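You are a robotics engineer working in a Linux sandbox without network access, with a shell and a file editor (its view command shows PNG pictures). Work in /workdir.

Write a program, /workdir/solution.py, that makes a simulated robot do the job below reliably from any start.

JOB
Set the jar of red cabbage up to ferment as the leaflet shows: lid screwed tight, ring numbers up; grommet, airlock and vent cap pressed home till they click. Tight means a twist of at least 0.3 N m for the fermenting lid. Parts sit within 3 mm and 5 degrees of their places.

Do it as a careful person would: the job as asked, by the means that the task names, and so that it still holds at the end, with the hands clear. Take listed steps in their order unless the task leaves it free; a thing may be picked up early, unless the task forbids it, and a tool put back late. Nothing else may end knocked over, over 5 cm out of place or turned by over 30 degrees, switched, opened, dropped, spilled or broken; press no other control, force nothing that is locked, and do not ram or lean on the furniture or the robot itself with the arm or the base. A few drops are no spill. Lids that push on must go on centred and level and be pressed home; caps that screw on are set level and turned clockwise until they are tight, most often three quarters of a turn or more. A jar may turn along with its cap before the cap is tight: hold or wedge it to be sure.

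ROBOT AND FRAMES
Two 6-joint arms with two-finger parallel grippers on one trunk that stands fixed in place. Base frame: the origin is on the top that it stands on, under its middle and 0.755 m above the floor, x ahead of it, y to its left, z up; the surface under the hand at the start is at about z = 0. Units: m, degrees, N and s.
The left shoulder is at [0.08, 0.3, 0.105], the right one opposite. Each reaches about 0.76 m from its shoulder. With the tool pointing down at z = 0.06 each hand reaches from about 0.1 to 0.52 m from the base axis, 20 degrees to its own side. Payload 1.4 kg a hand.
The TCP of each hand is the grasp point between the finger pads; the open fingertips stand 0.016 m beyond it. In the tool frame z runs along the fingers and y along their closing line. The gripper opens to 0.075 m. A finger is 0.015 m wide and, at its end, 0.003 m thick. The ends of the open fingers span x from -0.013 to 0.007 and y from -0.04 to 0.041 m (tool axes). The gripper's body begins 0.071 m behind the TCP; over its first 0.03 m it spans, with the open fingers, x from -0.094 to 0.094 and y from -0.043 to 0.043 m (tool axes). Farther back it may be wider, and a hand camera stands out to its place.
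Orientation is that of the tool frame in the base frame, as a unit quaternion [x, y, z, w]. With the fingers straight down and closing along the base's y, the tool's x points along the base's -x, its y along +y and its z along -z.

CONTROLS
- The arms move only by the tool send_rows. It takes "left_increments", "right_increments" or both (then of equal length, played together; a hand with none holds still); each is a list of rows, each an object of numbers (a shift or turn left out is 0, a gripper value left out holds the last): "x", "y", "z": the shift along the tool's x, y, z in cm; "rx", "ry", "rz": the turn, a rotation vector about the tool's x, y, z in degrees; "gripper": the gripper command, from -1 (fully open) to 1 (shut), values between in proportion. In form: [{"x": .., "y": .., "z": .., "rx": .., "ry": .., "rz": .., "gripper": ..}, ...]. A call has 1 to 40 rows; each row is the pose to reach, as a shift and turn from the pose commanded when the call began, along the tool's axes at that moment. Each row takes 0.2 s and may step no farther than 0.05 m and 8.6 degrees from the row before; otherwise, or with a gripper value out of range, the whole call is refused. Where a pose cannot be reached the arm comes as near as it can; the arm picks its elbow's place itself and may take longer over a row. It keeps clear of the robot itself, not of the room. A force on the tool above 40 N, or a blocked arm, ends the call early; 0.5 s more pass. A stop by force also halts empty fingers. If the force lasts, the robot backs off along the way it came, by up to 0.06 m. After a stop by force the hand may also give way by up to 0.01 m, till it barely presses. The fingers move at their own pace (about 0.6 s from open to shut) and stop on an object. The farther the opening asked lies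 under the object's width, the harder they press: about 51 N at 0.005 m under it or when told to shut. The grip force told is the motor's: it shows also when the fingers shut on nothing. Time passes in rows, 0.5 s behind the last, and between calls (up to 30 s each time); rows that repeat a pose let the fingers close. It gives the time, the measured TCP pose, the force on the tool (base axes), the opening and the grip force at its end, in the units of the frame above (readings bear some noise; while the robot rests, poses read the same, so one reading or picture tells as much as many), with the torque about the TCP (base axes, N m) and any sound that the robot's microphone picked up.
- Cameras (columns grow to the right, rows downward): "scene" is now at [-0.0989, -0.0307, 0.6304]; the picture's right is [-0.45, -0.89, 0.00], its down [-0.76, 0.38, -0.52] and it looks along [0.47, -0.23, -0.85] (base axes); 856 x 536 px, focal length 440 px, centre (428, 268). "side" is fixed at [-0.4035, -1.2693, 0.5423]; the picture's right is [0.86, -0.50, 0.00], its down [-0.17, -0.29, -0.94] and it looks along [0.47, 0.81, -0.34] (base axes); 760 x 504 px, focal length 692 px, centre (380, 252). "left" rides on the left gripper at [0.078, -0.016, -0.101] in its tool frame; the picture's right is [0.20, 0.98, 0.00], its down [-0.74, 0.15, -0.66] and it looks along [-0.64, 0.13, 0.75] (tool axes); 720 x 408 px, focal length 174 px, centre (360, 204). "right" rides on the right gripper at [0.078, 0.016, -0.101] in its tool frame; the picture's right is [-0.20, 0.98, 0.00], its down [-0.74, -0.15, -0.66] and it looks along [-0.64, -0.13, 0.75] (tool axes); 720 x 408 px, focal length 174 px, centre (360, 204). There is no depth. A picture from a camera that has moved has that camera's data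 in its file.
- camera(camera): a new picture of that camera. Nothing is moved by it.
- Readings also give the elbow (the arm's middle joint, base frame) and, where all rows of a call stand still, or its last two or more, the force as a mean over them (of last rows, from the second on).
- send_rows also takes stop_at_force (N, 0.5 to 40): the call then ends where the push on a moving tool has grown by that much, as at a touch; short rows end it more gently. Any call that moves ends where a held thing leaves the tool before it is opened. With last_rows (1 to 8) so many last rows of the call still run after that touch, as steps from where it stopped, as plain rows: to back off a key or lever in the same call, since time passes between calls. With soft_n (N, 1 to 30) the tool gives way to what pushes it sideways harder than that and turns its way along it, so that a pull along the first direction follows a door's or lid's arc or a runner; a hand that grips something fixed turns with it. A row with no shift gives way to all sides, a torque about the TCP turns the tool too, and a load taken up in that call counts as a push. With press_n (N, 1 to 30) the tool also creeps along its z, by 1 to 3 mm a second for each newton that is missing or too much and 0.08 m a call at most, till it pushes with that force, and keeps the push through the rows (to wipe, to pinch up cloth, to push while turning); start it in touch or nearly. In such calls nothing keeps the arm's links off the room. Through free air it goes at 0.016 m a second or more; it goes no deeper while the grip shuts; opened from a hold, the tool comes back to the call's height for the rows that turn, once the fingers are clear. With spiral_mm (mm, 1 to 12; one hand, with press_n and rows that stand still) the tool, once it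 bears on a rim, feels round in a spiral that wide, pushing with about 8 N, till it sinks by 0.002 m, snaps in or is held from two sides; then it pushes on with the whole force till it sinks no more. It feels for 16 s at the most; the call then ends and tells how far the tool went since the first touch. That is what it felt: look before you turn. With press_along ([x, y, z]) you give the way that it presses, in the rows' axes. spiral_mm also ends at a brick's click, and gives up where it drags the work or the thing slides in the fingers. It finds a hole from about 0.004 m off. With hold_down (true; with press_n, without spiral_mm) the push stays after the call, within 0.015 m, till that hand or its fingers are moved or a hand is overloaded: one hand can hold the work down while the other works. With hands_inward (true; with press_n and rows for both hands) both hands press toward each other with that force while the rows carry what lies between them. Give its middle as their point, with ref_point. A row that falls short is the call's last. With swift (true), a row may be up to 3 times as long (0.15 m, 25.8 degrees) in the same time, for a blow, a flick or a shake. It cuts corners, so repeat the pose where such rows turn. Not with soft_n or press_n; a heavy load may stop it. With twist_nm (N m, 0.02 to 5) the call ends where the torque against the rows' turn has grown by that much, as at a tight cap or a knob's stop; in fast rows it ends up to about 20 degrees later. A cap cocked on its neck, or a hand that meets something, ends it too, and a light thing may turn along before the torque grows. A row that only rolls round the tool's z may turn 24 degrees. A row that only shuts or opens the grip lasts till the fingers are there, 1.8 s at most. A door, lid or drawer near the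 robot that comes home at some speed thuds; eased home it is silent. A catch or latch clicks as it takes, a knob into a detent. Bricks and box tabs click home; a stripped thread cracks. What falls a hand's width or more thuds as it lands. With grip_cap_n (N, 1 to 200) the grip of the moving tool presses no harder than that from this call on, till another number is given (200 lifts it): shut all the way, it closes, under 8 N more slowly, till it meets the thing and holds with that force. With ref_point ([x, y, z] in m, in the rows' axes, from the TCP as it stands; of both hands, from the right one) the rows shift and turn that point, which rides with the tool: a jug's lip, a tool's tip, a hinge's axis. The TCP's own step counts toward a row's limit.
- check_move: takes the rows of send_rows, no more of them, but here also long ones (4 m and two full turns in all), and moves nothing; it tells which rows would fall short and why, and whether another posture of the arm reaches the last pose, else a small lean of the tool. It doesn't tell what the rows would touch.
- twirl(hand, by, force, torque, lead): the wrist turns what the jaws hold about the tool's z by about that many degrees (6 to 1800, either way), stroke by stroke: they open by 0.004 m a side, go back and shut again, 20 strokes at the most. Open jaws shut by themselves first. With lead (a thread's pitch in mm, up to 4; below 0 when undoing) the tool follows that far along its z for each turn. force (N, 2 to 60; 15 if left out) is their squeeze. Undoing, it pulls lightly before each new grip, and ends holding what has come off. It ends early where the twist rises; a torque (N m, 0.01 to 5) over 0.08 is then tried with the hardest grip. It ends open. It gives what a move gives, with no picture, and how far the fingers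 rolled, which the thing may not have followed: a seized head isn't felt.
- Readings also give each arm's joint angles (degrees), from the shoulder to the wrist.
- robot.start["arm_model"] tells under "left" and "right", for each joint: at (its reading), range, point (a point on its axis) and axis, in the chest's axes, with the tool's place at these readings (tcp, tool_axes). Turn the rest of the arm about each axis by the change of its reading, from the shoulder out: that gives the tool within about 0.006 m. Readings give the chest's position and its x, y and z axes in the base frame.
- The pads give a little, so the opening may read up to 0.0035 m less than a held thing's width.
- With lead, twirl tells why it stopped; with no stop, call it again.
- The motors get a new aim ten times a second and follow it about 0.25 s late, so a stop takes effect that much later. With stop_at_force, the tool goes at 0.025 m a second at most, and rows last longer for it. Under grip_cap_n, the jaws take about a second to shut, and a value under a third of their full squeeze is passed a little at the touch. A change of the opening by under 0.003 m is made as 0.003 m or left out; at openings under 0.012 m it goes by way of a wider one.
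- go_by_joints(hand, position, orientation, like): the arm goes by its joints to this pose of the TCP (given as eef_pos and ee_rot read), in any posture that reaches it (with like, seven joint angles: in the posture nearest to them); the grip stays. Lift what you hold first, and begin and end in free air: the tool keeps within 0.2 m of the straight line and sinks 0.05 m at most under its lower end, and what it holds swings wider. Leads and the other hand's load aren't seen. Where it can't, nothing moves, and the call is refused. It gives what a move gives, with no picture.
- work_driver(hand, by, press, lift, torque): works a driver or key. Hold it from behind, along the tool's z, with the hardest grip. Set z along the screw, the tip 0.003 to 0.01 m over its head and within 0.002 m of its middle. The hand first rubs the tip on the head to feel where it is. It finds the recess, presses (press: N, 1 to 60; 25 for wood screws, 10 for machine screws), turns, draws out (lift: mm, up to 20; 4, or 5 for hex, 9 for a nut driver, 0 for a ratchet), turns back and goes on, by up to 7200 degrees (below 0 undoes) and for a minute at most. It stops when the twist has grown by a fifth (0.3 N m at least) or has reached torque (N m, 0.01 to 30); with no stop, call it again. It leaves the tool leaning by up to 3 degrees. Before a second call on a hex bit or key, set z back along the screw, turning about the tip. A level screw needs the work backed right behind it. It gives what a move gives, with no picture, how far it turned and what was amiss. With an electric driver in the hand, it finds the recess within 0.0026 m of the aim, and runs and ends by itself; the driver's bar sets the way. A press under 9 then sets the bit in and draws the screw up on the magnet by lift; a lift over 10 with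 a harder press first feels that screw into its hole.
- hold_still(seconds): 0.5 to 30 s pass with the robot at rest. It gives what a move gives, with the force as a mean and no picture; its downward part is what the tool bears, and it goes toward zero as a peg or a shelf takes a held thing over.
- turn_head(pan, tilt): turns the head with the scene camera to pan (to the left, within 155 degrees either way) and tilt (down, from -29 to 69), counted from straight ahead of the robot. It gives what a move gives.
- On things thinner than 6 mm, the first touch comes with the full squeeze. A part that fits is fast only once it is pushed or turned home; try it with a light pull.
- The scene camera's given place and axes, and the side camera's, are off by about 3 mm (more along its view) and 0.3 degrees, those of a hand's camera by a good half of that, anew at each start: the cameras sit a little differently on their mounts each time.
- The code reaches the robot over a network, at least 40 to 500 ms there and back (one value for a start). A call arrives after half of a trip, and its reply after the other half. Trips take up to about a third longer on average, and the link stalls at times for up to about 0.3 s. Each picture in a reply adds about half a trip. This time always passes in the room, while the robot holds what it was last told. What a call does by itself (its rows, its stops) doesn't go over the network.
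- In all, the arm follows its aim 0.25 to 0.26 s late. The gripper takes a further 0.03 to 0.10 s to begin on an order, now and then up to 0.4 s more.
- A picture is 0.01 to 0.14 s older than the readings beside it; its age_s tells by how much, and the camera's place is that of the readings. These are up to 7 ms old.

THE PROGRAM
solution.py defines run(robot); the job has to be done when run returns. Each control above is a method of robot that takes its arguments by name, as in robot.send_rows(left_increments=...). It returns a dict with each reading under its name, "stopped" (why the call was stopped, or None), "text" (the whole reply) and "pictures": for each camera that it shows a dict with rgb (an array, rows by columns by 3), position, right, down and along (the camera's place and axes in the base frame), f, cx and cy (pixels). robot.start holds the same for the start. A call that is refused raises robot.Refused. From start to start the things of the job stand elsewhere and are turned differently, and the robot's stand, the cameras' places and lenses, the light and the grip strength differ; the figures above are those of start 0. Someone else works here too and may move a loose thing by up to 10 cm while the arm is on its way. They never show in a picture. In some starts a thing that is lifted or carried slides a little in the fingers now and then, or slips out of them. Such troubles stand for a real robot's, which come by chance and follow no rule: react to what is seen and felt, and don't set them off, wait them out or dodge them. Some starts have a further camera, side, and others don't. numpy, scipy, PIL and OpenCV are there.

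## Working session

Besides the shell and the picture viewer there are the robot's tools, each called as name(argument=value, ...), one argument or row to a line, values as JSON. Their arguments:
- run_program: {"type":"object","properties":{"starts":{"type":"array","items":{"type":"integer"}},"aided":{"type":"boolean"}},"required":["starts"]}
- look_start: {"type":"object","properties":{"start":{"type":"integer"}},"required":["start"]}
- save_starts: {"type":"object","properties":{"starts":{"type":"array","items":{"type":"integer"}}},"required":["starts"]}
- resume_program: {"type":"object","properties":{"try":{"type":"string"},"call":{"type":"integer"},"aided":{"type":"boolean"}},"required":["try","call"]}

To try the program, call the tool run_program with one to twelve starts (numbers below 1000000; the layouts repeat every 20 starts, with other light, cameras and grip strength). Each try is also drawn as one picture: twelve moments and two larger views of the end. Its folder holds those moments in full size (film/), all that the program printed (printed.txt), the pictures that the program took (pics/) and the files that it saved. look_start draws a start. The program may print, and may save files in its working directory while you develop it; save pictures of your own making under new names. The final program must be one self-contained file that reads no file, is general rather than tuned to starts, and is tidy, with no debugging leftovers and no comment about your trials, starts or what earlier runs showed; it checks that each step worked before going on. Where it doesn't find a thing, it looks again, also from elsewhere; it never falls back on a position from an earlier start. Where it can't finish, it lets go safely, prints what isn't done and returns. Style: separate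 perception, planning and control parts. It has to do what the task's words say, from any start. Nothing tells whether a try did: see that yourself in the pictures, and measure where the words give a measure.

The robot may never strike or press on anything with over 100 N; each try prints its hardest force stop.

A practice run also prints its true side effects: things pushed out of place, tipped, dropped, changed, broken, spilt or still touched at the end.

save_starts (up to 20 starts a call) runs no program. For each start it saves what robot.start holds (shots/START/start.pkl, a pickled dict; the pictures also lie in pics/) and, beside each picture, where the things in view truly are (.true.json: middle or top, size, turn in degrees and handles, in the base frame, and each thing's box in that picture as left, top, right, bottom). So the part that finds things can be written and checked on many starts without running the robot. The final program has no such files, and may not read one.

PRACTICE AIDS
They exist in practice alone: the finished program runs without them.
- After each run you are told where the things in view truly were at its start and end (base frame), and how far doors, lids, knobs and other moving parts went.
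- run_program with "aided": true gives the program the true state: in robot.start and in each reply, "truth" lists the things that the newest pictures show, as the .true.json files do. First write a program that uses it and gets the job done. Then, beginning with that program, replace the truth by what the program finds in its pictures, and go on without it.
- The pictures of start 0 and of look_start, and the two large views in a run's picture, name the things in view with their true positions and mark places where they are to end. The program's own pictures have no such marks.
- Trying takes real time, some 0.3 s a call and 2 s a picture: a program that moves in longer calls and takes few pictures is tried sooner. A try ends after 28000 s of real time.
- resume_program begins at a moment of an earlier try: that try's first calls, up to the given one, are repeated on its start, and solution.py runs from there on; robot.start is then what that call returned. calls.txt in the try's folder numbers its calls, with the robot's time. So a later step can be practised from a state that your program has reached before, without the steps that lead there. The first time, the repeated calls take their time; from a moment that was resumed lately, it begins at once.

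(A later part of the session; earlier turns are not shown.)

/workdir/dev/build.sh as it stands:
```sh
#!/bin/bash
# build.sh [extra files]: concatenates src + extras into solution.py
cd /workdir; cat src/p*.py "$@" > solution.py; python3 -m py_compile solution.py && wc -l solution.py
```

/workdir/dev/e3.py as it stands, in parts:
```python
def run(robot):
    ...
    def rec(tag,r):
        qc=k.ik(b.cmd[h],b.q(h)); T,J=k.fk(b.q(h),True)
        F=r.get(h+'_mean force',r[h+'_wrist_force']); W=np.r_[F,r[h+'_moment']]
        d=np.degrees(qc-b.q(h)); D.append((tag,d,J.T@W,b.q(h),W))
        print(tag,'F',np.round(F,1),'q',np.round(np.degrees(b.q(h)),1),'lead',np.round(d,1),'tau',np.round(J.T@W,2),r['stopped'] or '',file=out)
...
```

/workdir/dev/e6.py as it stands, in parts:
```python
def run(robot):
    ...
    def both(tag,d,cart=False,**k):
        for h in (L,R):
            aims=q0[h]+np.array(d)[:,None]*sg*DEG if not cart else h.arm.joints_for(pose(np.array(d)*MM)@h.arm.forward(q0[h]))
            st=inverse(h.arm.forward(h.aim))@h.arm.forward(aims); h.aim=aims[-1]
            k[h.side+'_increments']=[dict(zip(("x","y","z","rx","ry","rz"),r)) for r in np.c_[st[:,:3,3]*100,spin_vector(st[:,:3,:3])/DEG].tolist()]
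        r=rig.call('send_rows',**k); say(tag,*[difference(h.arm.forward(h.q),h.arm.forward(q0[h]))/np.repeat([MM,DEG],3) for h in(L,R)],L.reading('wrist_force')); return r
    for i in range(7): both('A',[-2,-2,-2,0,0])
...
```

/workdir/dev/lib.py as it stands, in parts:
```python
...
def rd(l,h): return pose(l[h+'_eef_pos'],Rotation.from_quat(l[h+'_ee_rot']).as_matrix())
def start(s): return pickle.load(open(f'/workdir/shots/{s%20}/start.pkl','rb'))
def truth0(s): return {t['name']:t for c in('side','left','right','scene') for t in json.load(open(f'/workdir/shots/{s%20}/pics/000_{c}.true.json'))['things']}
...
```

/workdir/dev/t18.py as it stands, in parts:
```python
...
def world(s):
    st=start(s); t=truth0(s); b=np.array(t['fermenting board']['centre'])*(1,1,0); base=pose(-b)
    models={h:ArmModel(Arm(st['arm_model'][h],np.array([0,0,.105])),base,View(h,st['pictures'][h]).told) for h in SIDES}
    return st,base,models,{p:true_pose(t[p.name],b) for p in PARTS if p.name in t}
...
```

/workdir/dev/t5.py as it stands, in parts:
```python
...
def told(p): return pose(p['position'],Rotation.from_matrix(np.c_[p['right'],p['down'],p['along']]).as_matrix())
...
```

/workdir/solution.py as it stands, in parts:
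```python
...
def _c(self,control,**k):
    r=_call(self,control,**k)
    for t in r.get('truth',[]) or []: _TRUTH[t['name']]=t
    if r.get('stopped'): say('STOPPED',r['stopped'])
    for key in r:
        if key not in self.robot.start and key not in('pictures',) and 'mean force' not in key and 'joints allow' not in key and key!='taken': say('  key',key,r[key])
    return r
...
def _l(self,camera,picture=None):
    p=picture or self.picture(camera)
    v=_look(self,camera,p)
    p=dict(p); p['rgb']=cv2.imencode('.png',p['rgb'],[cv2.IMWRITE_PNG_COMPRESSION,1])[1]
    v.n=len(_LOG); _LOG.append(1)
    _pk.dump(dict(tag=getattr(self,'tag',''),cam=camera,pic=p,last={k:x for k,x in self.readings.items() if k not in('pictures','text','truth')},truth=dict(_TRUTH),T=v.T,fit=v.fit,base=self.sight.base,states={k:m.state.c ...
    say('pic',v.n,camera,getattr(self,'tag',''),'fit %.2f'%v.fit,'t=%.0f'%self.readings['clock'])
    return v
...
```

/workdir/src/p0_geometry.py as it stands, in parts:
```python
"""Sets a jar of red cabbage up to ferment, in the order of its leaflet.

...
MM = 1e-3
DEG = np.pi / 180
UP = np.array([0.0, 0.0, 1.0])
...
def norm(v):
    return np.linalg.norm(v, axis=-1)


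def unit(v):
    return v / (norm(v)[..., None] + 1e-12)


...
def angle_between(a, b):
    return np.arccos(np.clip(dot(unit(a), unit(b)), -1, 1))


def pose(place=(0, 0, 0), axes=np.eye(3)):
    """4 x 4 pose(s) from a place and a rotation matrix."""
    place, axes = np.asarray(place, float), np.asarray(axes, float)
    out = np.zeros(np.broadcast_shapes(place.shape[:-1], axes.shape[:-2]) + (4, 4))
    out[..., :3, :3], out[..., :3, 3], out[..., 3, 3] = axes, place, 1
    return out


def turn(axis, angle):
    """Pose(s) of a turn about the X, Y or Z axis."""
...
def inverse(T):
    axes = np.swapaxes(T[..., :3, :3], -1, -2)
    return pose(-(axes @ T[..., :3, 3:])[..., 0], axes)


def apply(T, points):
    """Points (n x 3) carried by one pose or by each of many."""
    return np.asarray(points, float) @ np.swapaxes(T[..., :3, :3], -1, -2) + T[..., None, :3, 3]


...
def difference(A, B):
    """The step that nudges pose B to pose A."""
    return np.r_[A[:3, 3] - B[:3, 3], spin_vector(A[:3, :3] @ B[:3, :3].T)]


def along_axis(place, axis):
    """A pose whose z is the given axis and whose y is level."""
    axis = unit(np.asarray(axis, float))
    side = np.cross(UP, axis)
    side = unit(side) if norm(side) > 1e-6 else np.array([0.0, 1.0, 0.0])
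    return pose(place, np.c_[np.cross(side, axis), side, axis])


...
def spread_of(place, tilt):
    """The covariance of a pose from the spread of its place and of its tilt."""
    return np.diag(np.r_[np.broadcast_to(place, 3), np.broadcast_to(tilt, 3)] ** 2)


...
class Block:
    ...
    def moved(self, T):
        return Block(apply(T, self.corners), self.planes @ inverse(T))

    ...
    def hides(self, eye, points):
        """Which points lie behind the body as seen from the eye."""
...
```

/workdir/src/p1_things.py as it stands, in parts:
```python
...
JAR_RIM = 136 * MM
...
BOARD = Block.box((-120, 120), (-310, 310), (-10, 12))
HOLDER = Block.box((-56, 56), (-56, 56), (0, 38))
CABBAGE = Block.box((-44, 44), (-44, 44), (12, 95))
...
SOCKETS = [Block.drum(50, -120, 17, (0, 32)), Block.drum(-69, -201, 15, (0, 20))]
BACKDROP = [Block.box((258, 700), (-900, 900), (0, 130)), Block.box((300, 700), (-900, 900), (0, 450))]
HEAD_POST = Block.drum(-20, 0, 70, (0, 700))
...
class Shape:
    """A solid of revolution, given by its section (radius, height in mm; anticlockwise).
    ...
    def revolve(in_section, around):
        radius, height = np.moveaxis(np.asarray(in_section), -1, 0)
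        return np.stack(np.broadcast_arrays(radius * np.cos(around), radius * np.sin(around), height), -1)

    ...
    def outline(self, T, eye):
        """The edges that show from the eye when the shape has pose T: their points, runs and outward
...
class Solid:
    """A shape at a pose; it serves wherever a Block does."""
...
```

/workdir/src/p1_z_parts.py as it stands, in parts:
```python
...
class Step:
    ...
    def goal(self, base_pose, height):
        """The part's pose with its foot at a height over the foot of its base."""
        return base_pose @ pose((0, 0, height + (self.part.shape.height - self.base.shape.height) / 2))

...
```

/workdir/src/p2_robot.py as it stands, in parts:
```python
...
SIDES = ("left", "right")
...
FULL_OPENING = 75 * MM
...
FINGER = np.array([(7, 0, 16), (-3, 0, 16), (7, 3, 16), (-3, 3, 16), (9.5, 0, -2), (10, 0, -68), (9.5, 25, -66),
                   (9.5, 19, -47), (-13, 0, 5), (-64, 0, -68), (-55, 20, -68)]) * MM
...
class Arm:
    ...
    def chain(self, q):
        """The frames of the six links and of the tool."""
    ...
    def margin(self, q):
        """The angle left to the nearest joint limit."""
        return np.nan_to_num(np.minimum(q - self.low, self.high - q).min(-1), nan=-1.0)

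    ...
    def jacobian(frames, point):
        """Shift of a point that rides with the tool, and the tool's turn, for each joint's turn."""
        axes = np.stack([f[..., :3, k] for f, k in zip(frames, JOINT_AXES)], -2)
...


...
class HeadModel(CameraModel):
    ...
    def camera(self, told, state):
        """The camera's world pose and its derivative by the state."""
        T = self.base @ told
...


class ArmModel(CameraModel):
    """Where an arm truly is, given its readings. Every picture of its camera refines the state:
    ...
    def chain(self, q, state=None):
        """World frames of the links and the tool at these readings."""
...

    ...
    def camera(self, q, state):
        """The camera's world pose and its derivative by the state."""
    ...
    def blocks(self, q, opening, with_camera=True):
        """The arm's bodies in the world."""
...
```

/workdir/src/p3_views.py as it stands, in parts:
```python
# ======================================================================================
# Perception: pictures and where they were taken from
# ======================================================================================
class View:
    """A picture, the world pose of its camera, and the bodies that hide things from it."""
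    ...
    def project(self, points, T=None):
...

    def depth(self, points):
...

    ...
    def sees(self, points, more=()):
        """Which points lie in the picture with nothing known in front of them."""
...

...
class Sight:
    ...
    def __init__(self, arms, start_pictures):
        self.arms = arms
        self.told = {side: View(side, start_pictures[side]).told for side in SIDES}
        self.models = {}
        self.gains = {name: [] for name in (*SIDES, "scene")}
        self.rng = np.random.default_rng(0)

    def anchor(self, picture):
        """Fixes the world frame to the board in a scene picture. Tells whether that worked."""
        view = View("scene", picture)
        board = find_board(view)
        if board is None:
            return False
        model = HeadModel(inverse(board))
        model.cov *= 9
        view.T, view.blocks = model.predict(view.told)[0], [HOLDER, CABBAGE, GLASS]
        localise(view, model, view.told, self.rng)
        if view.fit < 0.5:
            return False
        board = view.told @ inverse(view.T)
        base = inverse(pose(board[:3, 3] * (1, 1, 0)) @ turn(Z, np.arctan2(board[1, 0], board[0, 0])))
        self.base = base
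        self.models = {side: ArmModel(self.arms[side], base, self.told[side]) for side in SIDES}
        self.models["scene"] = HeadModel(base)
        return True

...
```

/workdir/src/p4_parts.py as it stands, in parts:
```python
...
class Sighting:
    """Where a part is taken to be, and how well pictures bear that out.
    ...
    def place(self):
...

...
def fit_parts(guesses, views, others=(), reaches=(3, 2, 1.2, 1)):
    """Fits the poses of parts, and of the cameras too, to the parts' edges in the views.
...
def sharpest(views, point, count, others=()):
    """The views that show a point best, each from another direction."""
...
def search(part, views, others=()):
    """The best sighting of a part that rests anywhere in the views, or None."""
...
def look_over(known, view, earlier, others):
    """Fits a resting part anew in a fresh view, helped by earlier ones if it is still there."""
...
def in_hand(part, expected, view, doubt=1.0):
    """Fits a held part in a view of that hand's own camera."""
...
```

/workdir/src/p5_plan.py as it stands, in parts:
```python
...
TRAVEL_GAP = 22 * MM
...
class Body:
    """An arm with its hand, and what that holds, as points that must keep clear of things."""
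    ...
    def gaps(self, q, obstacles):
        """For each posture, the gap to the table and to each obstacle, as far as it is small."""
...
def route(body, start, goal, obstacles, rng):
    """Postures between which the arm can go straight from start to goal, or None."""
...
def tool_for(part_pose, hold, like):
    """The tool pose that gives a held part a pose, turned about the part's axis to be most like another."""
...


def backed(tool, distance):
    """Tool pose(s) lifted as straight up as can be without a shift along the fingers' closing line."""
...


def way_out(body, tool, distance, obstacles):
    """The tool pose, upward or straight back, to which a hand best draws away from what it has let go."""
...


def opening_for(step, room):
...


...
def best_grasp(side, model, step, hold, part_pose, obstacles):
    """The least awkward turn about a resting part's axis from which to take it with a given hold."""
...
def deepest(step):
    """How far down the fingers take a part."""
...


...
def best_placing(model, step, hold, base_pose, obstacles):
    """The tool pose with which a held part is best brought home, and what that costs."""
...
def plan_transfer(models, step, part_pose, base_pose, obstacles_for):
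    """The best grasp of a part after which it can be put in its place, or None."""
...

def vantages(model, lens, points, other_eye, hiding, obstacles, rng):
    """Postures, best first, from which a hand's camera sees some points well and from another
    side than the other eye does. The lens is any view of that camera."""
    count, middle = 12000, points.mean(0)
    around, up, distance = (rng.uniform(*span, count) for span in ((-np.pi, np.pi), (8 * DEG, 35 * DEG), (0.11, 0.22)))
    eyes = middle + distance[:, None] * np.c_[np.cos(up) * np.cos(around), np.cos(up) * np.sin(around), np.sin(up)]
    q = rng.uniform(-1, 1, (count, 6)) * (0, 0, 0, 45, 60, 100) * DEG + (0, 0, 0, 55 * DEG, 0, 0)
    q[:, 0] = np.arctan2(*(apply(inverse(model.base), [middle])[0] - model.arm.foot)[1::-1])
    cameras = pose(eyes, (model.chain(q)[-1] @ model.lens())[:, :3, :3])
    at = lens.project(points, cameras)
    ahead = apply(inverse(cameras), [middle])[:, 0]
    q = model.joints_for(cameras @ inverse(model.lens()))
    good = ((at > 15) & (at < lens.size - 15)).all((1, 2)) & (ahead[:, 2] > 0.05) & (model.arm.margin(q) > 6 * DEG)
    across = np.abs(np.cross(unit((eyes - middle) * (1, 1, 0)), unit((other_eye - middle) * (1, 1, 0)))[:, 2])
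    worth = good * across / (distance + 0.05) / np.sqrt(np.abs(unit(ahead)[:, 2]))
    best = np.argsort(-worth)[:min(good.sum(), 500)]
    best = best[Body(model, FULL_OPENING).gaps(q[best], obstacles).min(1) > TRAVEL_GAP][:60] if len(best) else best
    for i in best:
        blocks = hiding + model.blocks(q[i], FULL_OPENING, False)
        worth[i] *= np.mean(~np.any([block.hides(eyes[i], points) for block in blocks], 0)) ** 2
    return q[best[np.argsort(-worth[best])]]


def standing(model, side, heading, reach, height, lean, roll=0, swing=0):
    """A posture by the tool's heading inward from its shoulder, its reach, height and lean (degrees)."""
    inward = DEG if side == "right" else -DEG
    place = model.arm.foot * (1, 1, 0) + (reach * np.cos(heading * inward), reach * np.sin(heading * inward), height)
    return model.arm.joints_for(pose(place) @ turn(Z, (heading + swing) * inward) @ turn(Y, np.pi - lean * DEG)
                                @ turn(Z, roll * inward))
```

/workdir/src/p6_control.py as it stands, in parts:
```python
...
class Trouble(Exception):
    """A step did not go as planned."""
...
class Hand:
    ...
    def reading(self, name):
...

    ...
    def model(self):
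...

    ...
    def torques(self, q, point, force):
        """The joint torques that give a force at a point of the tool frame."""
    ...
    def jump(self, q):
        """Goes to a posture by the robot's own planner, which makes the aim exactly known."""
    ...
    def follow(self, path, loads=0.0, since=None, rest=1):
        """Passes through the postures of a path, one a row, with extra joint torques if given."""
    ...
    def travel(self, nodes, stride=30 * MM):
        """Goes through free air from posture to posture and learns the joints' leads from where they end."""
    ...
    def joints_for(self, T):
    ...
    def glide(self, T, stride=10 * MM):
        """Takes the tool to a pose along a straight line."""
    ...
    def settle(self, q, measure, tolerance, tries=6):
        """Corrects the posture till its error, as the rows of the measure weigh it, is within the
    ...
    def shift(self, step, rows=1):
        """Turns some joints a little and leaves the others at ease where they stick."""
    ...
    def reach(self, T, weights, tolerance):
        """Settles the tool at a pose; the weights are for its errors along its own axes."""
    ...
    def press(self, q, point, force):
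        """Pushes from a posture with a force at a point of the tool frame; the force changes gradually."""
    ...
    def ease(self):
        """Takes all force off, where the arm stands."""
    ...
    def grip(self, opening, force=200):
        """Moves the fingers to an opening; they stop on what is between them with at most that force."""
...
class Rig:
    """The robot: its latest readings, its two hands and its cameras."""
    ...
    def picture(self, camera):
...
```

```bash
cd /workdir && cat > src/p7_job.py <<'E'


# ======================================================================================
# The job
# ======================================================================================

SEARCH_ORDER = (PLATE, RING, CAP, FLOAT, WEIGHT, LID, AIRLOCK, GROMMET)
FIRST_POSTURE = (0, 0.3, 0.2, 20)
SURVEY = ((25, 0.4, 0.26, 35, 30, -20), (55, 0.22, 0.2, 15, -20), (0, 0.25, 0.2, 16))
SECOND_SURVEY = ((-25, 0.36, 0.24, 32), (5, 0.42, 0.22, 32), (38, 0.42, 0.27, 40, -25, 20), (80, 0.17, 0.22, 18),
                 (25, 0.2, 0.22, 18, 30), (-60, 0.2, 0.22, 18))
PARKED = (-30, 0.22, 0.2, 16)
SURE, PLAUSIBLE = 0.55, 0.4
TIGHT = 0.6


class Room:
    """What is known of where the things are, and safe ways for the arms among them."""

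    def __init__(self, rig):
        self.rig, self.rng = rig, np.random.default_rng(0)
        self.fixed = [BOARD, HOLDER, CABBAGE, JAR_WALL, *SOCKETS, *BACKDROP, HEAD_POST.moved(rig.sight.base)]
        self.loose, self.views = {}, []
        self.placed = {JAR: Sighting(JAR, pose((0, 0, JAR_RIM)), spread_of(1 * MM, 0.2 * DEG))}

    def solids(self, *but):
        return [sighting.solid for part, sighting in (*self.loose.items(), *self.placed.items())
                if part not in (JAR, *but)]

    def obstacles(self, hand, *but):
        other = self.rig.other(hand)
        return self.fixed + self.solids(*but) + other.model.blocks(other.q, other.opening)

    def look(self, camera, picture=None):
        held = [Solid(hand.part.shape, hand.tool @ hand.hold) for hand in self.rig.hands.values() if hand.part]
        return self.rig.look(camera, self.solids() + held, picture)

    def move(self, hand, q):
        """Takes an arm to a posture, round whatever is in the way."""
        if hand.lost:
            hand.jump(hand.q)
        nodes = route(hand.body, hand.q, q, self.obstacles(hand), self.rng)
        if nodes is None:
            raise Trouble(f"the {hand.side} arm finds no free way")
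        hand.travel(nodes, (24 if hand.part else 32) * MM)

    def park(self, hand):
        q = standing(hand.model, hand.side, *PARKED)
        if np.abs(hand.q - q).max() > 5 * DEG:
            self.move(hand, q)

    def tour(self, postures):
        """Looks over the table from both hands and from the head."""
        for hand in self.rig.hands.values():
            self.park(self.rig.other(hand))
            for posture in postures:
                q = standing(hand.model, hand.side, *posture)
                if hand.arm.margin(q) > 2 * DEG and hand.body.gaps(q, self.obstacles(hand)).min() > TRAVEL_GAP:
                    self.move(hand, q)
                    self.views.append(self.look(hand.side))
            self.park(hand)
            self.views.append(self.look(hand.side))
        self.views.append(self.look("scene"))

    def survey(self, start_pictures):
        self.views = [self.look(camera, start_pictures[camera]) for camera in ("scene", *SIDES)]
        for hand in self.rig.hands.values():
            hand.jump(standing(hand.model, hand.side, *FIRST_POSTURE))
        self.tour(SURVEY)
        for part in SEARCH_ORDER:
            self.spot(part, self.views)

    def spot(self, part, views):
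        """Searches the views for a part and notes where it is. Tells how sure that is."""
        self.loose.pop(part, None)
        sighting = search(part, views, self.solids())
        say("spot", part.name, sighting and tell(sighting))  # DEV
        if sighting is None or sighting.quality < PLAUSIBLE:
            return 0.0
        self.loose[part] = sighting
        return sighting.quality

    def find(self, part):
        """Where a loose part is; looks for it again, from ever more places, if that isn't known."""
        if part not in self.loose:
            self.views = []
            for postures in (SURVEY, SECOND_SURVEY):
                self.tour(postures)
                if self.spot(part, self.views) > SURE:
                    break
        if part not in self.loose:
            raise Trouble(f"the {part.name} is nowhere to be seen")
        return self.loose[part]


class Pick:
    """Takes a loose part up."""

    def __init__(self, room, step):
        self.room, self.step, self.part = room, step, step.part
        self.views = []

    def plan(self):
        room, step = self.room, self.step
        obstacles = room.fixed + room.solids(self.part)
        grasp = plan_transfer(room.rig.sight.models, step, room.find(self.part).T, room.placed[step.base].T,
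                              lambda side: obstacles)
        if grasp is None:
            raise Trouble(f"no hand can take the {self.part.name}")
        say("grasp", grasp.side, "lean %.0f cost %.1f" % (np.arctan2(-grasp.hold[0, 2], -grasp.hold[2, 2]) / DEG, grasp.cost))  # DEV
        return grasp

    def check(self, hand):
        """Looks at the part again. Gives its pose as the hand sees it, or None if it has gone."""
        room = self.room
        known, others = room.loose[self.part], room.solids(self.part)
        view = room.look(hand.side)
        sighting = look_over(known, view, self.views[-2:] or sharpest(room.views, known.place, 2, others), others)
        note("look", [sighting])  # DEV
        if sighting.quality > PLAUSIBLE and norm(sighting.place - known.place) < 8 * MM:
            room.loose[self.part] = sighting
            self.views.append(view)
            return sighting.seen
        self.views, room.views = [], [view, room.look("scene")]
        room.spot(self.part, room.views)
        return None

    def approach(self):
        """Brings open fingers round the part. Gives the hand and the part's pose, or None if it has moved."""
        room, grasp = self.room, self.plan()
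        hand = room.rig.hands[grasp.side]
        room.park(room.rig.other(hand))
        room.move(hand, hand.joints_for(backed(grasp.tool, HOVER)))
        seen = self.check(hand)
        if seen is None:
            return None
        better = best_grasp(hand.side, hand.model, self.step, grasp.hold, seen, room.fixed + room.solids())
        if not np.isfinite(better.cost):
            return None
        hand.grip(better.opening)
        tool = better.tool
        if angle_between(tool[:3, 1], grasp.tool[:3, 1]) > 12 * DEG:
            room.move(hand, hand.joints_for(backed(tool, HOVER)))
        top = apply(seen, self.part.shape.corners)[:, 2].max() - apply(tool, FINGER)[:, 2].min()
        hand.glide(backed(tool, top + 8 * MM), 15 * MM)
        for _ in range(2):
            seen = self.check(hand)
            if seen is None:
                hand.glide(backed(tool, HOVER), 15 * MM)
                return None
            tool = tool_for(seen, grasp.hold, tool)
            if norm(difference(tool, hand.tool)[:3]) > 4 * MM:
                hand.glide(tool)
            hand.reach(tool, (0.7, 0.6, 1.0), 0.9 * MM)
            say("  at grasp", in_tool(hand.tool, tool))  # DEV
        return hand, seen

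    def run(self):
        """Gives the hand that has lifted the part."""
        for _ in range(5):
            found = self.approach()
            if found:
                break
        else:
            raise Trouble(f"the {self.part.name} could not be approached")
        hand, seen = found
        hold = inverse(hand.tool) @ seen
        hand.grip(0, self.step.squeeze)
        say("  closed %.1f force %.1f" % (hand.opening / MM, hand.reading("grasp_force")))  # DEV
        if abs(hand.opening - self.step.width + 1 * MM) > 4 * MM:
            hand.grip(opening_for(self.step, 18 * MM))
            hand.glide(backed(hand.tool, HOVER))
            raise Trouble(f"the fingers did not close on the {self.part.name}")
        touch = np.array([2, 0, 10]) * MM
        foot = hold[:3, 3] + hold[:3, 2] * ((touch - hold[:3, 3]) @ hold[:3, 2])
        axis = unit(hold[:3, 2] * (1, 0, 1))
        hand.part, hand.hold = self.part, pose(foot * (1, 0, 1) + axis * ((hold[:3, 3] - foot) @ hold[:3, 2])) @ turn(Y, np.arctan2(axis[0], axis[2]))
        del self.room.loose[self.part]
        hand.glide(backed(hand.tool, HOVER - 10 * MM), 12 * MM)
        held = in_hand(self.part, hand.tool @ hand.hold, self.room.look(hand.side))
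        note("lifted", [held], hand.tool @ hand.hold)  # DEV
        if held.quality > PLAUSIBLE:
            hand.hold = inverse(hand.tool) @ held.seen
        return hand


class Fitting:
    """Brings a held part home, while the other hand's camera watches from the side."""

    def __init__(self, room, step, hand):
        self.room, self.step, self.hand, self.part = room, step, hand, step.part
        self.watcher, self.watch = room.rig.other(hand), None
        self.base = room.placed[step.base]
        self.base_pose, self.like = self.base.T, None

    @property
    def foot(self):
        """The middle of the part's lower end in the tool frame."""
        return apply(self.hand.hold, [(0, 0, -self.part.shape.height / 2)])[0]

    @property
    def offset(self):
        return self.step.offset(self.base_pose, self.hand.tool @ self.hand.hold)

    def tool_at(self, height):
        return tool_for(self.step.goal(self.base_pose, height), self.hand.hold, self.like)

    def post_watcher(self):
        room, step, hand, watcher = self.room, self.step, self.hand, self.watcher
        tools = [self.tool_at(height) for height in (step.entry, deepest(step), step.entry + 30 * MM)]
        if step.finish == "screw":
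            tools += [self.base_pose @ turn(Z, -angle) @ inverse(self.base_pose) @ tools[0] for angle in TURNS[8:40:8]]
        postures = [q for q in hand.model.joints_for(np.array(tools)) if hand.arm.margin(q) > 0]
        bodies = [hand.model.blocks(q, opening_for(step, 10 * MM)) for q in postures]
        radius = min(self.part.shape.radius, step.base.shape.radius)
        points = apply(step.goal(self.base_pose, step.entry), Shape.revolve((radius, -self.part.shape.height / 2), TURNS[::9]))
        lens = next(view for view in room.rig.sight.lenses if view.name == watcher.side)
        eye = (tools[0] @ hand.model.lens())[:3, 3]
        for q in vantages(watcher.model, lens, points, eye, bodies[0], room.obstacles(watcher) + sum(bodies, []), room.rng)[:4]:
            try:
                room.move(watcher, q)
                return
            except Trouble as trouble:
                say("vantage", trouble)  # DEV
        raise Trouble("the free hand finds no place to watch from")

    def views(self):
        """Fresh views from the working hand and from the watching one, which sets the frame."""
        own, watch = self.room.look(self.hand.side), self.room.look(self.watcher.side)
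        self.watch = self.watch or copy.copy(watch)
        watch.T, watch.cov = self.watch.T, spread_of(0.1 * MM, 0.03 * DEG)
        own.cov = own.cov + self.watch.cov
        return [own, watch]

    def measure(self):
        """Finds how the part lies in the hand and where its base is."""
        hand, views = self.hand, self.views()
        held = in_hand(self.part, hand.tool @ hand.hold, views[0], 0.6)
        guesses = [Sighting(self.part, held.seen, spread_of(2.5 * MM, 2 * DEG)),
                   Sighting(self.step.base, self.base.T, self.base.cov + spread_of(1 * MM, 0.2 * DEG))]
        held, base = fit_parts(guesses, views, self.room.solids(self.step.base), (4, 3, 2, 1.2, 1))
        note("measure", [held, base], hand.tool @ hand.hold)  # DEV
        if held.quality < 0.3:
            raise Trouble(f"the {self.part.name} is not seen in the hand")
        hand.hold, self.base_pose = inverse(hand.tool) @ held.seen, base.seen
        self.base = Sighting(base.part, base.T, self.base.cov)
        say("  offset", self.offset / MM, "entry", self.step.entry / MM, "tilt %.1f" % (angle_between(held.axis, base.axis) / DEG))  # DEV

    def poise(self, gap, tolerance):
        """Settles the part above its base so that one joint alone will lower it in.
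        Gives that joint's turn for each metre that the part is to sink."""
        hand, axis = self.hand, self.base_pose[:3, 2]
        tool = self.tool_at(self.step.entry)
        q = hand.joints_for(tool)
        rates = hand.arm.jacobian(hand.model.chain(q), apply(tool, [self.foot])[0])
        rise = axis @ rates[:3]
        joint = 1 + (np.abs(rise) / norm(rates[:3].T))[1:3].argmax()
        sink = -np.eye(6)[joint] / rise[joint]
        measure = np.r_[rates[:3] + np.outer(rates[:3] @ sink, rise), [0.25 * rise], 0.015 * np.cross(axis, rates[3:].T).T]
        hand.settle(q - gap * sink, measure, tolerance)
        say("  poised", measure @ (q - gap * sink - hand.q) / MM)  # DEV
        return sink

    def enter(self):
        """Lowers the part till it overlaps its base; where it catches on the rim, lifts it and aims anew."""
        hand, step = self.hand, self.step
        hand.glide(self.tool_at(step.entry + 5 * MM), 6 * MM)
        self.poise(3.5 * MM, 1 * MM)
        self.measure()
        for _ in range(8):
            sink = self.poise(3 * MM, 0.7 * step.play)
            hand.shift(sink * (self.offset[2] - step.entry + 5 * MM), 3)
            say("  lowered", self.offset / MM, hand.reading("wrist_force"))  # DEV
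            self.measure()
            if self.offset[2] < step.entry - 2.2 * MM:
                return
            hand.shift(sink * (self.offset[2] - step.entry - 3 * MM), 2)
        raise Trouble(f"the {self.part.name} does not go in")

    def push(self, force):
        """Presses the part along its base's axis."""
        hand = self.hand
        hand.press(hand.joints_for(self.tool_at(self.offset[2])), self.foot, -force * self.base_pose[:3, 2])
        say("  pushed", force, self.offset / MM, hand.reading("wrist_force"), "open %.1f" % (hand.opening / MM))  # DEV

    def release(self):
        hand = self.hand
        hand.ease()
        self.rest = hand.tool @ hand.hold
        hand.grip(opening_for(self.step, 10 * MM))
        hand.part = None

    def screw(self):
        """Turns the lid clockwise, stroke by stroke, till it is tight."""
        hand, room = self.hand, self.room
        centre, turned = self.base_pose, 0.0

        def swung(tool, angles):
            return centre @ turn(Z, angles) @ inverse(centre) @ tool

        def free(angles):
            body = Body(hand.model, opening_for(self.step, 10 * MM))
            cost = body.cost(swung(self.tool_at(self.step.seat), angles)[:, None], room.obstacles(hand))
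            return angles[np.logical_and.accumulate(np.isfinite(cost))]

        for _ in range(8):
            start = self.like = hand.tool
            before = hand.q
            for angle in free(-np.arange(1, 32) * 6.5 * DEG):
                self.like = swung(start, angle)
                q = hand.joints_for(self.tool_at(self.offset[2] - 0.3 * MM))
                hand.follow(np.linspace(before, q, 3)[1:], hand.torques(q, self.foot, -4 * UP), before, 0)
                before, turned = q, turned + 6.5 * DEG
                twist = hand.twist(centre[:3, 3], -centre[:3, 2])
                say("  turned %.0f lag %.1f twist %.2f" % (turned / DEG, difference(hand.tool, self.like)[5] / DEG, twist), self.offset / MM, hand.reading("wrist_force"), hand.reading("moment"))  # DEV
                if twist > TIGHT:
                    return
            self.release()
            self.like = hand.tool
            back = free(np.arange(1, 45) * 5 * DEG)
            tool = self.tool_at(self.offset[2])
            hand.follow(hand.joints_for(swung(tool, back)))
            hand.reach(swung(tool, back[-1]), (1, 1, 1), 1.2 * MM)
            hand.part, hand.hold = self.part, inverse(hand.tool) @ self.rest
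            hand.grip(0, self.step.squeeze)
            self.measure()
        raise Trouble("the lid does not get tight")

    def run(self):
        room, step, hand = self.room, self.step, self.hand
        self.like, cost = best_placing(hand.model, step, hand.hold, self.base_pose, room.fixed + room.solids())
        if not np.isfinite(cost):
            raise Trouble(f"the {self.part.name} cannot be put in as it is held")
        self.post_watcher()
        above = hand.model.joints_for(np.array([self.tool_at(step.entry + gap * MM) for gap in (35, 25, 14)]))
        room.move(hand, above[(hand.arm.margin(above) > 2 * DEG).argmax()])
        hand.glide(self.tool_at(step.entry + 13 * MM))
        self.measure()
        self.enter()
        hand.glide(self.tool_at(deepest(step) - (0 if step.finish == "drop" else 2 * MM)), 5 * MM)
        say("  down", self.offset / MM, hand.reading("wrist_force"))  # DEV
        if step.finish != "drop":
            self.push(3)
            self.push(5)
        self.measure()
        if step.finish == "screw":
            self.screw()
        if step.finish == "click":
            clicks = room.rig.clicks
            for force in (9, 13, 17, 21, 25, 29, 33):
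                self.push(force)
                if room.rig.clicks > clicks:
                    break
            self.measure()
        self.release()
        body = Body(hand.model, hand.opening)
        hand.glide(way_out(body, hand.tool, 40 * MM, room.obstacles(hand) + [Solid(self.part.shape, self.rest)]))
        views = self.views()
        guesses = [Sighting(self.part, self.rest, spread_of(2 * MM, 3 * DEG)),
                   Sighting(step.base, self.base.T, self.base.cov + spread_of(1 * MM, 0.2 * DEG))]
        part, base = fit_parts(guesses, views, room.solids(step.base))
        note("inspect", [part, base])  # DEV
        say("  ended", step.offset(base.T, part.T) / MM, "seat", step.seat / MM, "tilt %.1f" % (angle_between(part.axis, base.axis) / DEG))  # DEV
        if step.finish == "set":
            room.placed[self.part] = Sighting(self.part, part.T, spread_of(1 * MM, 2 * DEG))
        else:
            room.placed[self.part] = Sighting(self.part, along_axis(part.place, UP), spread_of(1 * MM, 0.7 * DEG))


def run(robot):
    rig = Rig(robot)
    rig.sight.anchor(robot.start["pictures"]["scene"])
    room = Room(rig)
    begin(room)  # DEV
    room.survey(robot.start["pictures"])
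    for step in LEAFLET:
        mark(step)  # DEV
        try:
            hand = Pick(room, step).run()
            Fitting(room, step, hand).run()
        except Trouble as trouble:
            say("TROUBLE", trouble)  # DEV
            print(f"Not done: {step.part.name} ({trouble})")
            return
    for hand in rig.hands.values():
        room.park(hand)
E
python3 - <<'E'
p='/workdir/src/p3_views.py'; s=open(p).read()
s=s.replace('''        self.told = {side: View(side, start_pictures[side]).told for side in SIDES}
''','''        self.lenses = [View(side, start_pictures[side]) for side in SIDES]
''')
s=s.replace('''{side: ArmModel(self.arms[side], base, self.told[side]) for side in SIDES}''','''{lens.name: ArmModel(self.arms[lens.name], base, lens.told) for lens in self.lenses}''')
open(p,'w').write(s)
E
cat > dev/hooks.py <<'E'


# ---- dev hooks
import pickle as _pk, time as _time
np.set_printoptions(linewidth=200,precision=2,suppress=True)
_LOG=[]; _TRUTH={}; _txt=open('log.txt','w'); _G={'calls':0,'tag':'survey','rows':[],'n':0}
def say(*a): print(*a,file=_txt,flush=True)
_call=Rig.call
def _c(self,control,**k):
    _G['calls']+=1
    r=_call(self,control,**k)
    for t in r.get('truth',[]) or []: _TRUTH[t['name']]=dict(t,at=_G['calls'])
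    if r.get('stopped'): say('STOPPED',r['stopped'])
    for key in r:
        if key not in self.robot.start and key not in('pictures',) and 'mean force' not in key and 'joints allow' not in key and key!='taken': say('  key',key,r[key])
    for w in ('click','thud','crack','sound'):
        if w in r.get('text',''): say('  SOUND',[l for l in r['text'].split('\n') if w in l]); break
    return r
Rig.call=_c
_look=Rig.look
_pf=open('log.pkl','wb')
def _l(self,camera,things=(),picture=None):
    p=picture or self.picture(camera)
    v=_look(self,camera,things,p)
    p=dict(p); p['rgb']=cv2.imencode('.png',p['rgb'],[cv2.IMWRITE_PNG_COMPRESSION,1])[1]
    v.n=len(_LOG); _LOG.append(1)
    _pk.dump(dict(tag=_G['tag'],cam=camera,pic=p,last={k:x for k,x in self.readings.items() if k not in('pictures','text','truth')},truth=dict(_TRUTH),T=v.T,cov=v.cov,fit=v.fit,base=self.sight.base,
        gain=np.median(self.sight.gains[camera],0) if self.sight.gains[camera] else 1,states={k:m.state.copy() for k,m in self.sight.models.items()},blocks=[(b.corners,b.planes) for b in v.blocks]),_pf); _pf.flush()
    if v.fit<0.6: say('  pic',v.n,camera,'fit %.2f'%v.fit)
    return v
Rig.look=_l
def begin(room):
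    _G['room']=room; st=room.rig.robot.start
    _pk.dump({k:v for k,v in st.items() if k!='pictures'},open('start.pkl','wb'))
    for t in st.get('truth',[]) or []: _TRUTH[t['name']]=dict(t,at=0)
def mark(step):
    _G['tag']=step.part.name; _G['rows']=[]; _G['n']+=1
    say('==',step.part.name,'t=%.0f'%_G['room'].rig.readings['clock'],'call',_G['calls'],'cpu %.0f'%_time.process_time())
def in_tool(tool,goal):
    d=difference(tool,goal); return np.r_[goal[:3,:3].T@d[:3]/MM,goal[:3,:3].T@d[3:]/DEG]
def tell(s):
    out='%s q%.2f (m%.2f s%.2f sh%.1f) at %s tilt %.1f'%(s.part.name.split()[-1],s.quality,s.match,s.sharp,s.shown,np.round(s.place/MM,1),angle_between(s.axis,UP)/DEG)
    t=_TRUTH.get({'jar':'jar of red cabbage'}.get(s.part.name,s.part.name)); b=_TRUTH.get('fermenting board')
    if t and b and s.part is not JAR: out+=' | true %s tilt %s%s'%(np.round((np.array(t['centre'])-np.r_[b['centre'][:2],0])/MM),t['tilt'],'' if t['at']>=_G['calls']-2 else ' (old)')
    return out
def _crop(v,ss,size=230):
    c=v.project(ss[0].place[None])[0]; r=max(ss[0].part.shape.reach*1.45,.028)*v.focal/v.depth(ss[0].place)*max(1,norm(ss[0].place-v.eye)/v.depth(ss[0].place))**.7
    sc=size/2/r; up=unit(v.project(ss[0].place[None]+UP*1e-3)[0]-c); R=np.array([[-up[1],up[0]],[-up[0],-up[1]]])*sc
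    M=np.c_[R,size/2-R@c]
    im=cv2.warpAffine((np.clip(v.image/255,0,1)**.75*255).astype(np.uint8),M,(size,size),flags=cv2.INTER_CUBIC)
    for q,col in zip(ss,((255,0,255),(0,255,255),(255,255,0))):
        P=q.part.shape.outline(q.T,v.eye)[0]; ok=v.sees(P,[o.solid for o in ss if o is not q])
        for p in v.project(P[ok])@M[:,:2].T+M[:,2]: cv2.circle(im,(int(p[0]*16),int(p[1]*16)),11,col,-1,cv2.LINE_AA,4)
    return im
_ff=open('fits.pkl','wb')
def note(label,ss,expected=None):
    vs={}
    for s in ss:
        for e in getattr(s,'edges',[]): vs.setdefault(e.view.n,e.view)
    say(' ',label,'c%d'%_G['calls'],'pics',list(vs),tell(ss[0]),*(['moved',in_tool(ss[0].seen@turn(Z,0),expected)[:5]] if expected is not None else []))
    for s in ss[1:]: say('      ',tell(s))
    _pk.dump(dict(label=label,tag=_G['tag'],parts=[(s.part.name,s.T,s.quality) for s in ss],views={n:v.T for n,v in vs.items()}),_ff); _ff.flush()
    for n,v in list(vs.items())[:1 if label=='look' else 2]:
        im=_crop(v,ss); cv2.putText(im,'%s %d'%(label,n),(3,14),0,.45,(255,255,0),1); _G['rows'].append(im)
    ims=_G['rows'][-30:]; ims=ims+[np.zeros_like(ims[0])]*(-len(ims)%6) if ims else []
    if ims: cv2.imwrite('ov%d.jpg'%_G['n'],np.vstack([np.hstack(ims[i:i+6]) for i in range(0,len(ims),6)])[...,::-1])
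E
dev/build.sh dev/hooks.py; grep -n "world_T" -r src dev/*.py | head
```

```text
2031 solution.py
dev/calcol.py:32:        s=fit_parts([g],vs)[0]; s.T=s.world_T
dev/calsec.py:20:                r,rows=e.equations(s.world_T); rows=np.c_[section_rows(part.shape,e,s.world_T),rows]; ix=np.r_[:2*n+6,2*n+6+6*j:2*n+12+6*j]
dev/calsec.py:47:    for s in Ss[:6]: s.T=s.world_T; ims.append(crop(s.edges[0].view,s,290))
dev/t10.py:18:        line+=f' | {p.name[-5:]} q{s.match:.2f},{s.sharp:.2f} '+('e%.1f t%d/%d'%(norm(s.world_T[:3,3]-tw(sv[-1],p.name))*1e3,angle_between(s.axis,UP)/DEG,tr['tilt']) if tr else '')+f' {t:.1f}s'
dev/t10.py:19:        s.T=s.world_T; ims.append(crop(s.edges[0].view,s)); out[run,p.name]=s.T
dev/t14.py:5:    S,V=replay(run,12); s=search(p,V); print(run,p.name,(s.world_T[:3,3]-tw(V[-1],p.name))*1e3,s.axis,s.quality)
dev/t14.py:8:        q.T=q.world_T; row=[crop(e.view,q) for e in q.edges]; ims+=row+[np.zeros((220,220,3),np.uint8)]*(4-len(row))
dev/t17.py:10:print(np.array([s.world_T[:3,3]*1e3 for s in Ss]),[round(s.match,2) for s in Ss])
dev/t17.py:12:for s in Ss[:6]: s.T=s.world_T; ims.append(crop(s.edges[0].view,s,500))
```

```bash
cd /workdir && sed -i 's/\.world_T/.T/g' dev/calcol.py dev/calsec.py dev/t10.py && cat > dev/t19.py <<'E'
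from t18 import *
for s in map(int,sys.argv[1:]):
    st,base,models,loose=world(s); stack={JAR:pose((0,0,JAR_RIM))}; rng=np.random.default_rng(0)
    Q={h:standing(models[h],h,*PARKED) for h in SIDES}; print(s,base[:2,3])
    for step in LEAFLET:
        T=loose.pop(step.part,None); t0=time.time()
        obs=[BOARD,HOLDER,CABBAGE,JAR_WALL,*SOCKETS,*BACKDROP,HEAD_POST.moved(base)]+[Solid(p.shape,x) for p,x in (*loose.items(),*stack.items()) if p is not JAR]
        g=None if T is None else plan_transfer(models,step,T,stack[step.base],lambda side:obs)
        if g:
            m=models[g.side]; o=[h for h in SIDES if h!=g.side][0]; w=models[o]
            tool,c=best_placing(m,step,g.hold,stack[step.base],obs); B=stack[step.base]
            ta=lambda h:tool_for(step.goal(B,h),g.hold,tool)
            tools=[ta(h) for h in (step.entry,deepest(step),step.entry+.03)]
            if step.finish=='screw': tools+=[B@turn(Z,-a)@inverse(B)@tools[0] for a in TURNS[8:40:8]]
            bodies=[m.blocks(q,opening_for(step,.01)) for q in m.joints_for(np.array(tools)) if m.arm.margin(q)>0]
            pts=apply(step.goal(B,step.entry),Shape.revolve((min(step.part.shape.radius,step.base.shape.radius),-step.part.shape.height/2),TURNS[::9]))
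            eye=(tools[0]@m.lens())[:3,3]; qh=m.joints_for(backed(g.tool,HOVER))
            t1=time.time(); r0=route(Body(m,FULL_OPENING),Q[g.side],qh,obs+[Solid(step.part.shape,T)]+w.blocks(Q[o],FULL_OPENING),rng); t2=time.time()
            vs=vantages(w,View(o,st['pictures'][o]),pts,eye,bodies[0],obs+sum(bodies,[])+m.blocks(qh,.03),rng); t3=time.time()
            line=f'  {step.part.name:17s} {g.side:5s} r0 {r0 is not None and len(r0)} {t2-t1:.1f}s vant {len(vs)} {t3-t2:.1f}s'
            if len(vs):
                e=(w.tool(vs[0])@w.lens())[:3,3]-pts.mean(0); e0=eye-pts.mean(0)
                r1=route(Body(w,FULL_OPENING),Q[o],vs[0],obs+m.blocks(qh,.03),rng)
                r2=route(Body(m,step.width,Solid(step.part.shape,g.hold)),qh,m.joints_for(ta(step.entry+.014)),obs+w.blocks(vs[0],FULL_OPENING),rng)
                line+=f' dist {norm(e)*1e3:.0f} elev {np.arcsin(e[2]/norm(e))/DEG:.0f} own elev {np.arcsin(e0[2]/norm(e0))/DEG:.0f} cross {angle_between(e*(1,1,0),e0*(1,1,0))/DEG:.0f} r1 {r1 is not None and len(r1)} r2 {r2 is not None and len(r2)} {time.time()-t3:.1f}s'
            print(line)
        stack[step.part]=step.goal(stack[step.base],step.seat)
E
python3 dev/t19.py 1 2 3 2>&1 | tail -40
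```

```text
1 [-0.3   0.07]
  press plate       right r0 3 0.1s vant 0 0.5s
  stoneware weight  left  r0 2 0.0s vant 4 0.4s dist 161 elev 24 own elev 41 cross 104 r1 2 r2 3 0.1s
  fermenting lid    left  r0 2 0.0s vant 5 0.6s dist 202 elev 17 own elev 40 cross 83 r1 2 r2 3 0.1s
  day counter ring  right r0 2 0.0s vant 15 0.5s dist 190 elev 8 own elev 33 cross 74 r1 3 r2 3 0.2s
  grommet           right r0 2 0.0s vant 20 0.5s dist 164 elev 13 own elev 36 cross 106 r1 2 r2 3 0.1s
  airlock           right r0 2 0.0s vant 42 0.4s dist 119 elev 17 own elev -19 cross 109 r1 2 r2 3 0.2s
  airlock float     right r0 2 0.0s vant 43 0.4s dist 123 elev 28 own elev 27 cross 86 r1 2 r2 3 0.1s
  vent cap          right r0 2 0.0s vant 25 0.4s dist 215 elev 10 own elev 29 cross 89 r1 2 r2 3 0.1s
2 [-0.3  -0.03]
  press plate       left  r0 2 0.0s vant 5 0.5s dist 178 elev 22 own elev 36 cross 109 r1 3 r2 3 0.2s
  stoneware weight  left  r0 2 0.0s vant 2 0.5s dist 174 elev 23 own elev 41 cross 96 r1 2 r2 3 0.1s
  fermenting lid    left  r0 2 0.0s vant 4 0.7s dist 184 elev 9 own elev 40 cross 66 r1 2 r2 3 0.1s
  day counter ring  right r0 2 0.0s vant 9 0.5s dist 189 elev 13 own elev 34 cross 93 r1 2 r2 3 0.1s
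  grommet           right r0 2 0.0s vant 17 0.5s dist 128 elev 11 own elev 37 cross 106 r1 3 r2 3 0.3s
  airlock           right r0 2 0.0s vant 38 0.5s dist 144 elev 16 own elev -8 cross 88 r1 2 r2 3 0.2s
  airlock float     left  r0 4 0.6s vant 19 0.5s dist 131 elev 31 own elev 28 cross 109 r1 2 r2 4 0.2s
  vent cap          right r0 2 0.0s vant 30 0.4s dist 215 elev 10 own elev 24 cross 99 r1 2 r2 3 0.2s
3 [-0.3   0.07]
  press plate       right r0 3 0.1s vant 0 0.5s
  stoneware weight  left  r0 2 0.0s vant 4 0.4s dist 161 elev 24 own elev 41 cross 104 r1 2 r2 3 0.1s
  fermenting lid    right r0 2 0.0s vant 0 0.8s
  day counter ring  right r0 2 0.0s vant 6 0.4s dist 176 elev 10 own elev 40 cross 107 r1 2 r2 3 0.1s
  grommet           right r0 2 0.0s vant 26 0.5s dist 123 elev 20 own elev 30 cross 84 r1 2 r2 3 0.1s
  airlock           right r0 2 0.0s vant 37 0.4s dist 153 elev 15 own elev 2 cross 86 r1 2 r2 3 0.1s
  airlock float     right r0 2 0.0s vant 44 0.4s dist 110 elev 11 own elev 28 cross 95 r1 2 r2 3 0.2s
  vent cap          right r0 2 0.0s vant 37 0.4s dist 123 elev 27 own elev 23 cross 130 r1 2 r2 3 0.3s
```

```bash
cd /workdir && python3 - <<'E'
p='src/p5_plan.py'; s=open(p).read()
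a=s.index('def vantages('); b=s.index('def standing(')
s=s[:a]+'''def vantages(model, lens, points, other_eye, hiding, obstacles, rng):
    """Postures, best first, from which a hand's camera sees some points well and from another
    side than the other eye does. The lens is any view of that camera."""
    body, middle = Body(model, FULL_OPENING), points.mean(0)

    def framing(q):
        cameras = model.tool(q) @ model.lens()
        at, ahead = lens.project(points, cameras), apply(inverse(cameras), [middle])[:, 0]
        framed = ((at > 25) & (at < lens.size - 25)).all((1, 2)) & (ahead[:, 2] > 0.05)
        rays = unit(cameras[:, :3, 3] - middle)
        across = np.abs(np.cross(rays, unit((other_eye - middle) * (1, 1, 0)))[:, 2])
        height = np.exp(-np.square((np.arcsin(rays[:, 2]) - 22 * DEG) / (22 * DEG)))
        return framed * (model.arm.margin(q) > 6 * DEG) * across * height / np.maximum(norm(ahead), 0.12)

    def best_of(q, count):
        q = q[np.isfinite(q).all(1)]
        worth = framing(q)
        tried = np.argsort(-worth * rng.uniform(size=len(q)))[:min(count, np.count_nonzero(worth))]
        free = tried[body.gaps(q[tried], obstacles).min(1) > TRAVEL_GAP] if len(tried) else tried
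        free = free[np.argsort(-worth[free])[:40]]
        for i in free:
            eye, blocks = (model.tool(q[i]) @ model.lens())[:3, 3], hiding + model.blocks(q[i], FULL_OPENING, False)
            worth[i] *= np.mean(~np.any([block.hides(eye, points) for block in blocks], 0)) ** 2
        return q[free[np.argsort(-worth[free])]]

    count = 10000
    around, up, distance = (rng.uniform(*span, count) for span in ((-np.pi, np.pi), (8 * DEG, 40 * DEG), (0.11, 0.3)))
    eyes = middle + distance[:, None] * np.c_[np.cos(up) * np.cos(around), np.cos(up) * np.sin(around), np.sin(up)]
    q = rng.uniform(-1, 1, (count, 6)) * (0, 0, 0, 45, 60, 100) * DEG + (0, 0, 0, 55 * DEG, 0, 0)
    q[:, 0] = np.arctan2(*(apply(inverse(model.base), [middle])[0] - model.arm.foot)[1::-1])
    rough = best_of(model.joints_for(pose(eyes, (model.tool(q) @ model.lens())[:, :3, :3]) @ inverse(model.lens())), 700)
    near = np.repeat(rough[:6], 150, 0)
    return np.concatenate([best_of(near + rng.normal(size=near.shape) * 5 * DEG, 400)[:3], rough])


'''+s[b:]
open(p,'w').write(s)
E
python3 dev/t19.py 0 1 3 7 12 2>&1 | tail -50
```

```text
0 [-0.3   0.17]
  press plate       right r0 3 0.1s vant 37 0.7s dist 175 elev 18 own elev 36 cross 105 r1 2 r2 3 0.1s
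  stoneware weight  right r0 3 0.1s vant 5 0.6s dist 253 elev 17 own elev 41 cross 73 r1 3 r2 4 1.8s
  fermenting lid    right r0 2 0.0s vant 0 0.8s
  day counter ring  right r0 2 0.0s vant 43 0.6s dist 177 elev 16 own elev 33 cross 77 r1 2 r2 3 0.1s
  grommet           right r0 3 0.6s vant 43 0.7s dist 171 elev 19 own elev 30 cross 91 r1 2 r2 4 0.3s
  airlock           right r0 2 0.0s vant 43 0.7s dist 174 elev 20 own elev 68 cross 91 r1 2 r2 3 0.1s
  airlock float     right r0 2 0.0s vant 43 0.6s dist 121 elev 22 own elev 27 cross 110 r1 2 r2 3 0.1s
  vent cap          right r0 2 0.0s vant 43 0.6s dist 140 elev 20 own elev 23 cross 135 r1 3 r2 4 0.4s
1 [-0.3   0.07]
  press plate       right r0 3 0.1s vant 9 0.7s dist 199 elev 23 own elev 43 cross 126 r1 2 r2 4 0.6s
  stoneware weight  left  r0 2 0.0s vant 43 0.6s dist 162 elev 23 own elev 41 cross 93 r1 3 r2 3 0.2s
  fermenting lid    left  r0 2 0.0s vant 43 0.8s dist 175 elev 17 own elev 40 cross 107 r1 2 r2 3 0.0s
  day counter ring  right r0 2 0.0s vant 43 0.6s dist 194 elev 20 own elev 33 cross 96 r1 2 r2 3 0.1s
  grommet           right r0 2 0.0s vant 43 0.6s dist 149 elev 15 own elev 36 cross 106 r1 2 r2 3 0.1s
  airlock           right r0 2 0.0s vant 43 0.5s dist 129 elev 19 own elev -19 cross 90 r1 2 r2 3 0.4s
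  airlock float     right r0 2 0.0s vant 43 0.6s dist 118 elev 19 own elev 27 cross 85 r1 2 r2 3 0.1s
  vent cap          right r0 2 0.0s vant 43 0.6s dist 121 elev 26 own elev 29 cross 131 r1 2 r2 3 0.1s
3 [-0.3   0.07]
  press plate       right r0 3 0.1s vant 4 0.6s dist 242 elev 22 own elev 43 cross 136 r1 2 r2 3 0.1s
  stoneware weight  left  r0 2 0.0s vant 43 0.6s dist 181 elev 17 own elev 41 cross 99 r1 2 r2 3 0.1s
  fermenting lid    right r0 2 0.0s vant 0 0.8s
  day counter ring  right r0 2 0.0s vant 43 0.6s dist 158 elev 14 own elev 40 cross 97 r1 2 r2 3 0.1s
  grommet           right r0 2 0.0s vant 43 0.7s dist 126 elev 22 own elev 30 cross 113 r1 2 r2 3 0.1s
  airlock           right r0 2 0.0s vant 43 0.5s dist 124 elev 24 own elev 2 cross 70 r1 2 r2 3 0.2s
  airlock float     right r0 2 0.0s vant 43 0.6s dist 102 elev 22 own elev 28 cross 103 r1 2 r2 3 0.1s
  vent cap          right r0 2 0.0s vant 43 0.6s dist 116 elev 7 own elev 23 cross 75 r1 2 r2 3 0.1s
7 [-0.3   0.07]
  press plate       right r0 3 0.1s vant 7 0.7s dist 237 elev 24 own elev 44 cross 125 r1 2 r2 3 0.2s
  stoneware weight  left  r0 2 0.0s vant 43 0.6s dist 163 elev 20 own elev 34 cross 101 r1 2 r2 3 0.1s
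  fermenting lid    right r0 2 0.0s vant 0 0.8s
  day counter ring  right r0 2 0.0s vant 43 0.7s dist 181 elev 14 own elev 41 cross 98 r1 2 r2 3 0.1s
  grommet           right r0 2 0.0s vant 43 0.7s dist 152 elev 18 own elev 37 cross 103 r1 2 r2 3 0.1s
  airlock           right r0 2 0.0s vant 43 0.5s dist 141 elev 16 own elev 67 cross 121 r1 2 r2 3 0.3s
  airlock float     right r0 2 0.0s vant 43 0.6s dist 122 elev 18 own elev 28 cross 100 r1 2 r2 3 0.1s
  vent cap          right r0 2 0.0s vant 43 0.7s dist 129 elev 18 own elev 24 cross 136 r1 2 r2 4 0.5s
12 [-0.3  -0.13]
  press plate       left  r0 2 0.0s vant 43 0.6s dist 171 elev 21 own elev 43 cross 100 r1 2 r2 3 0.1s
  stoneware weight  left  r0 2 0.0s vant 43 0.6s dist 173 elev 19 own elev 47 cross 101 r1 2 r2 3 0.1s
  fermenting lid    left  r0 2 0.0s vant 43 0.9s dist 210 elev 17 own elev 46 cross 56 r1 2 r2 3 0.1s
  day counter ring  left  r0 3 0.1s vant 0 0.5s
  grommet           left  r0 3 0.1s vant 43 0.7s dist 156 elev 20 own elev 37 cross 101 r1 2 r2 4 0.2s
  airlock           left  r0 3 0.1s vant 0 0.6s
  airlock float     right r0 2 0.0s vant 43 0.5s dist 107 elev 23 own elev -22 cross 73 r1 2 r2 3 0.3s
  vent cap          left  r0 3 0.1s vant 0 0.5s
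```

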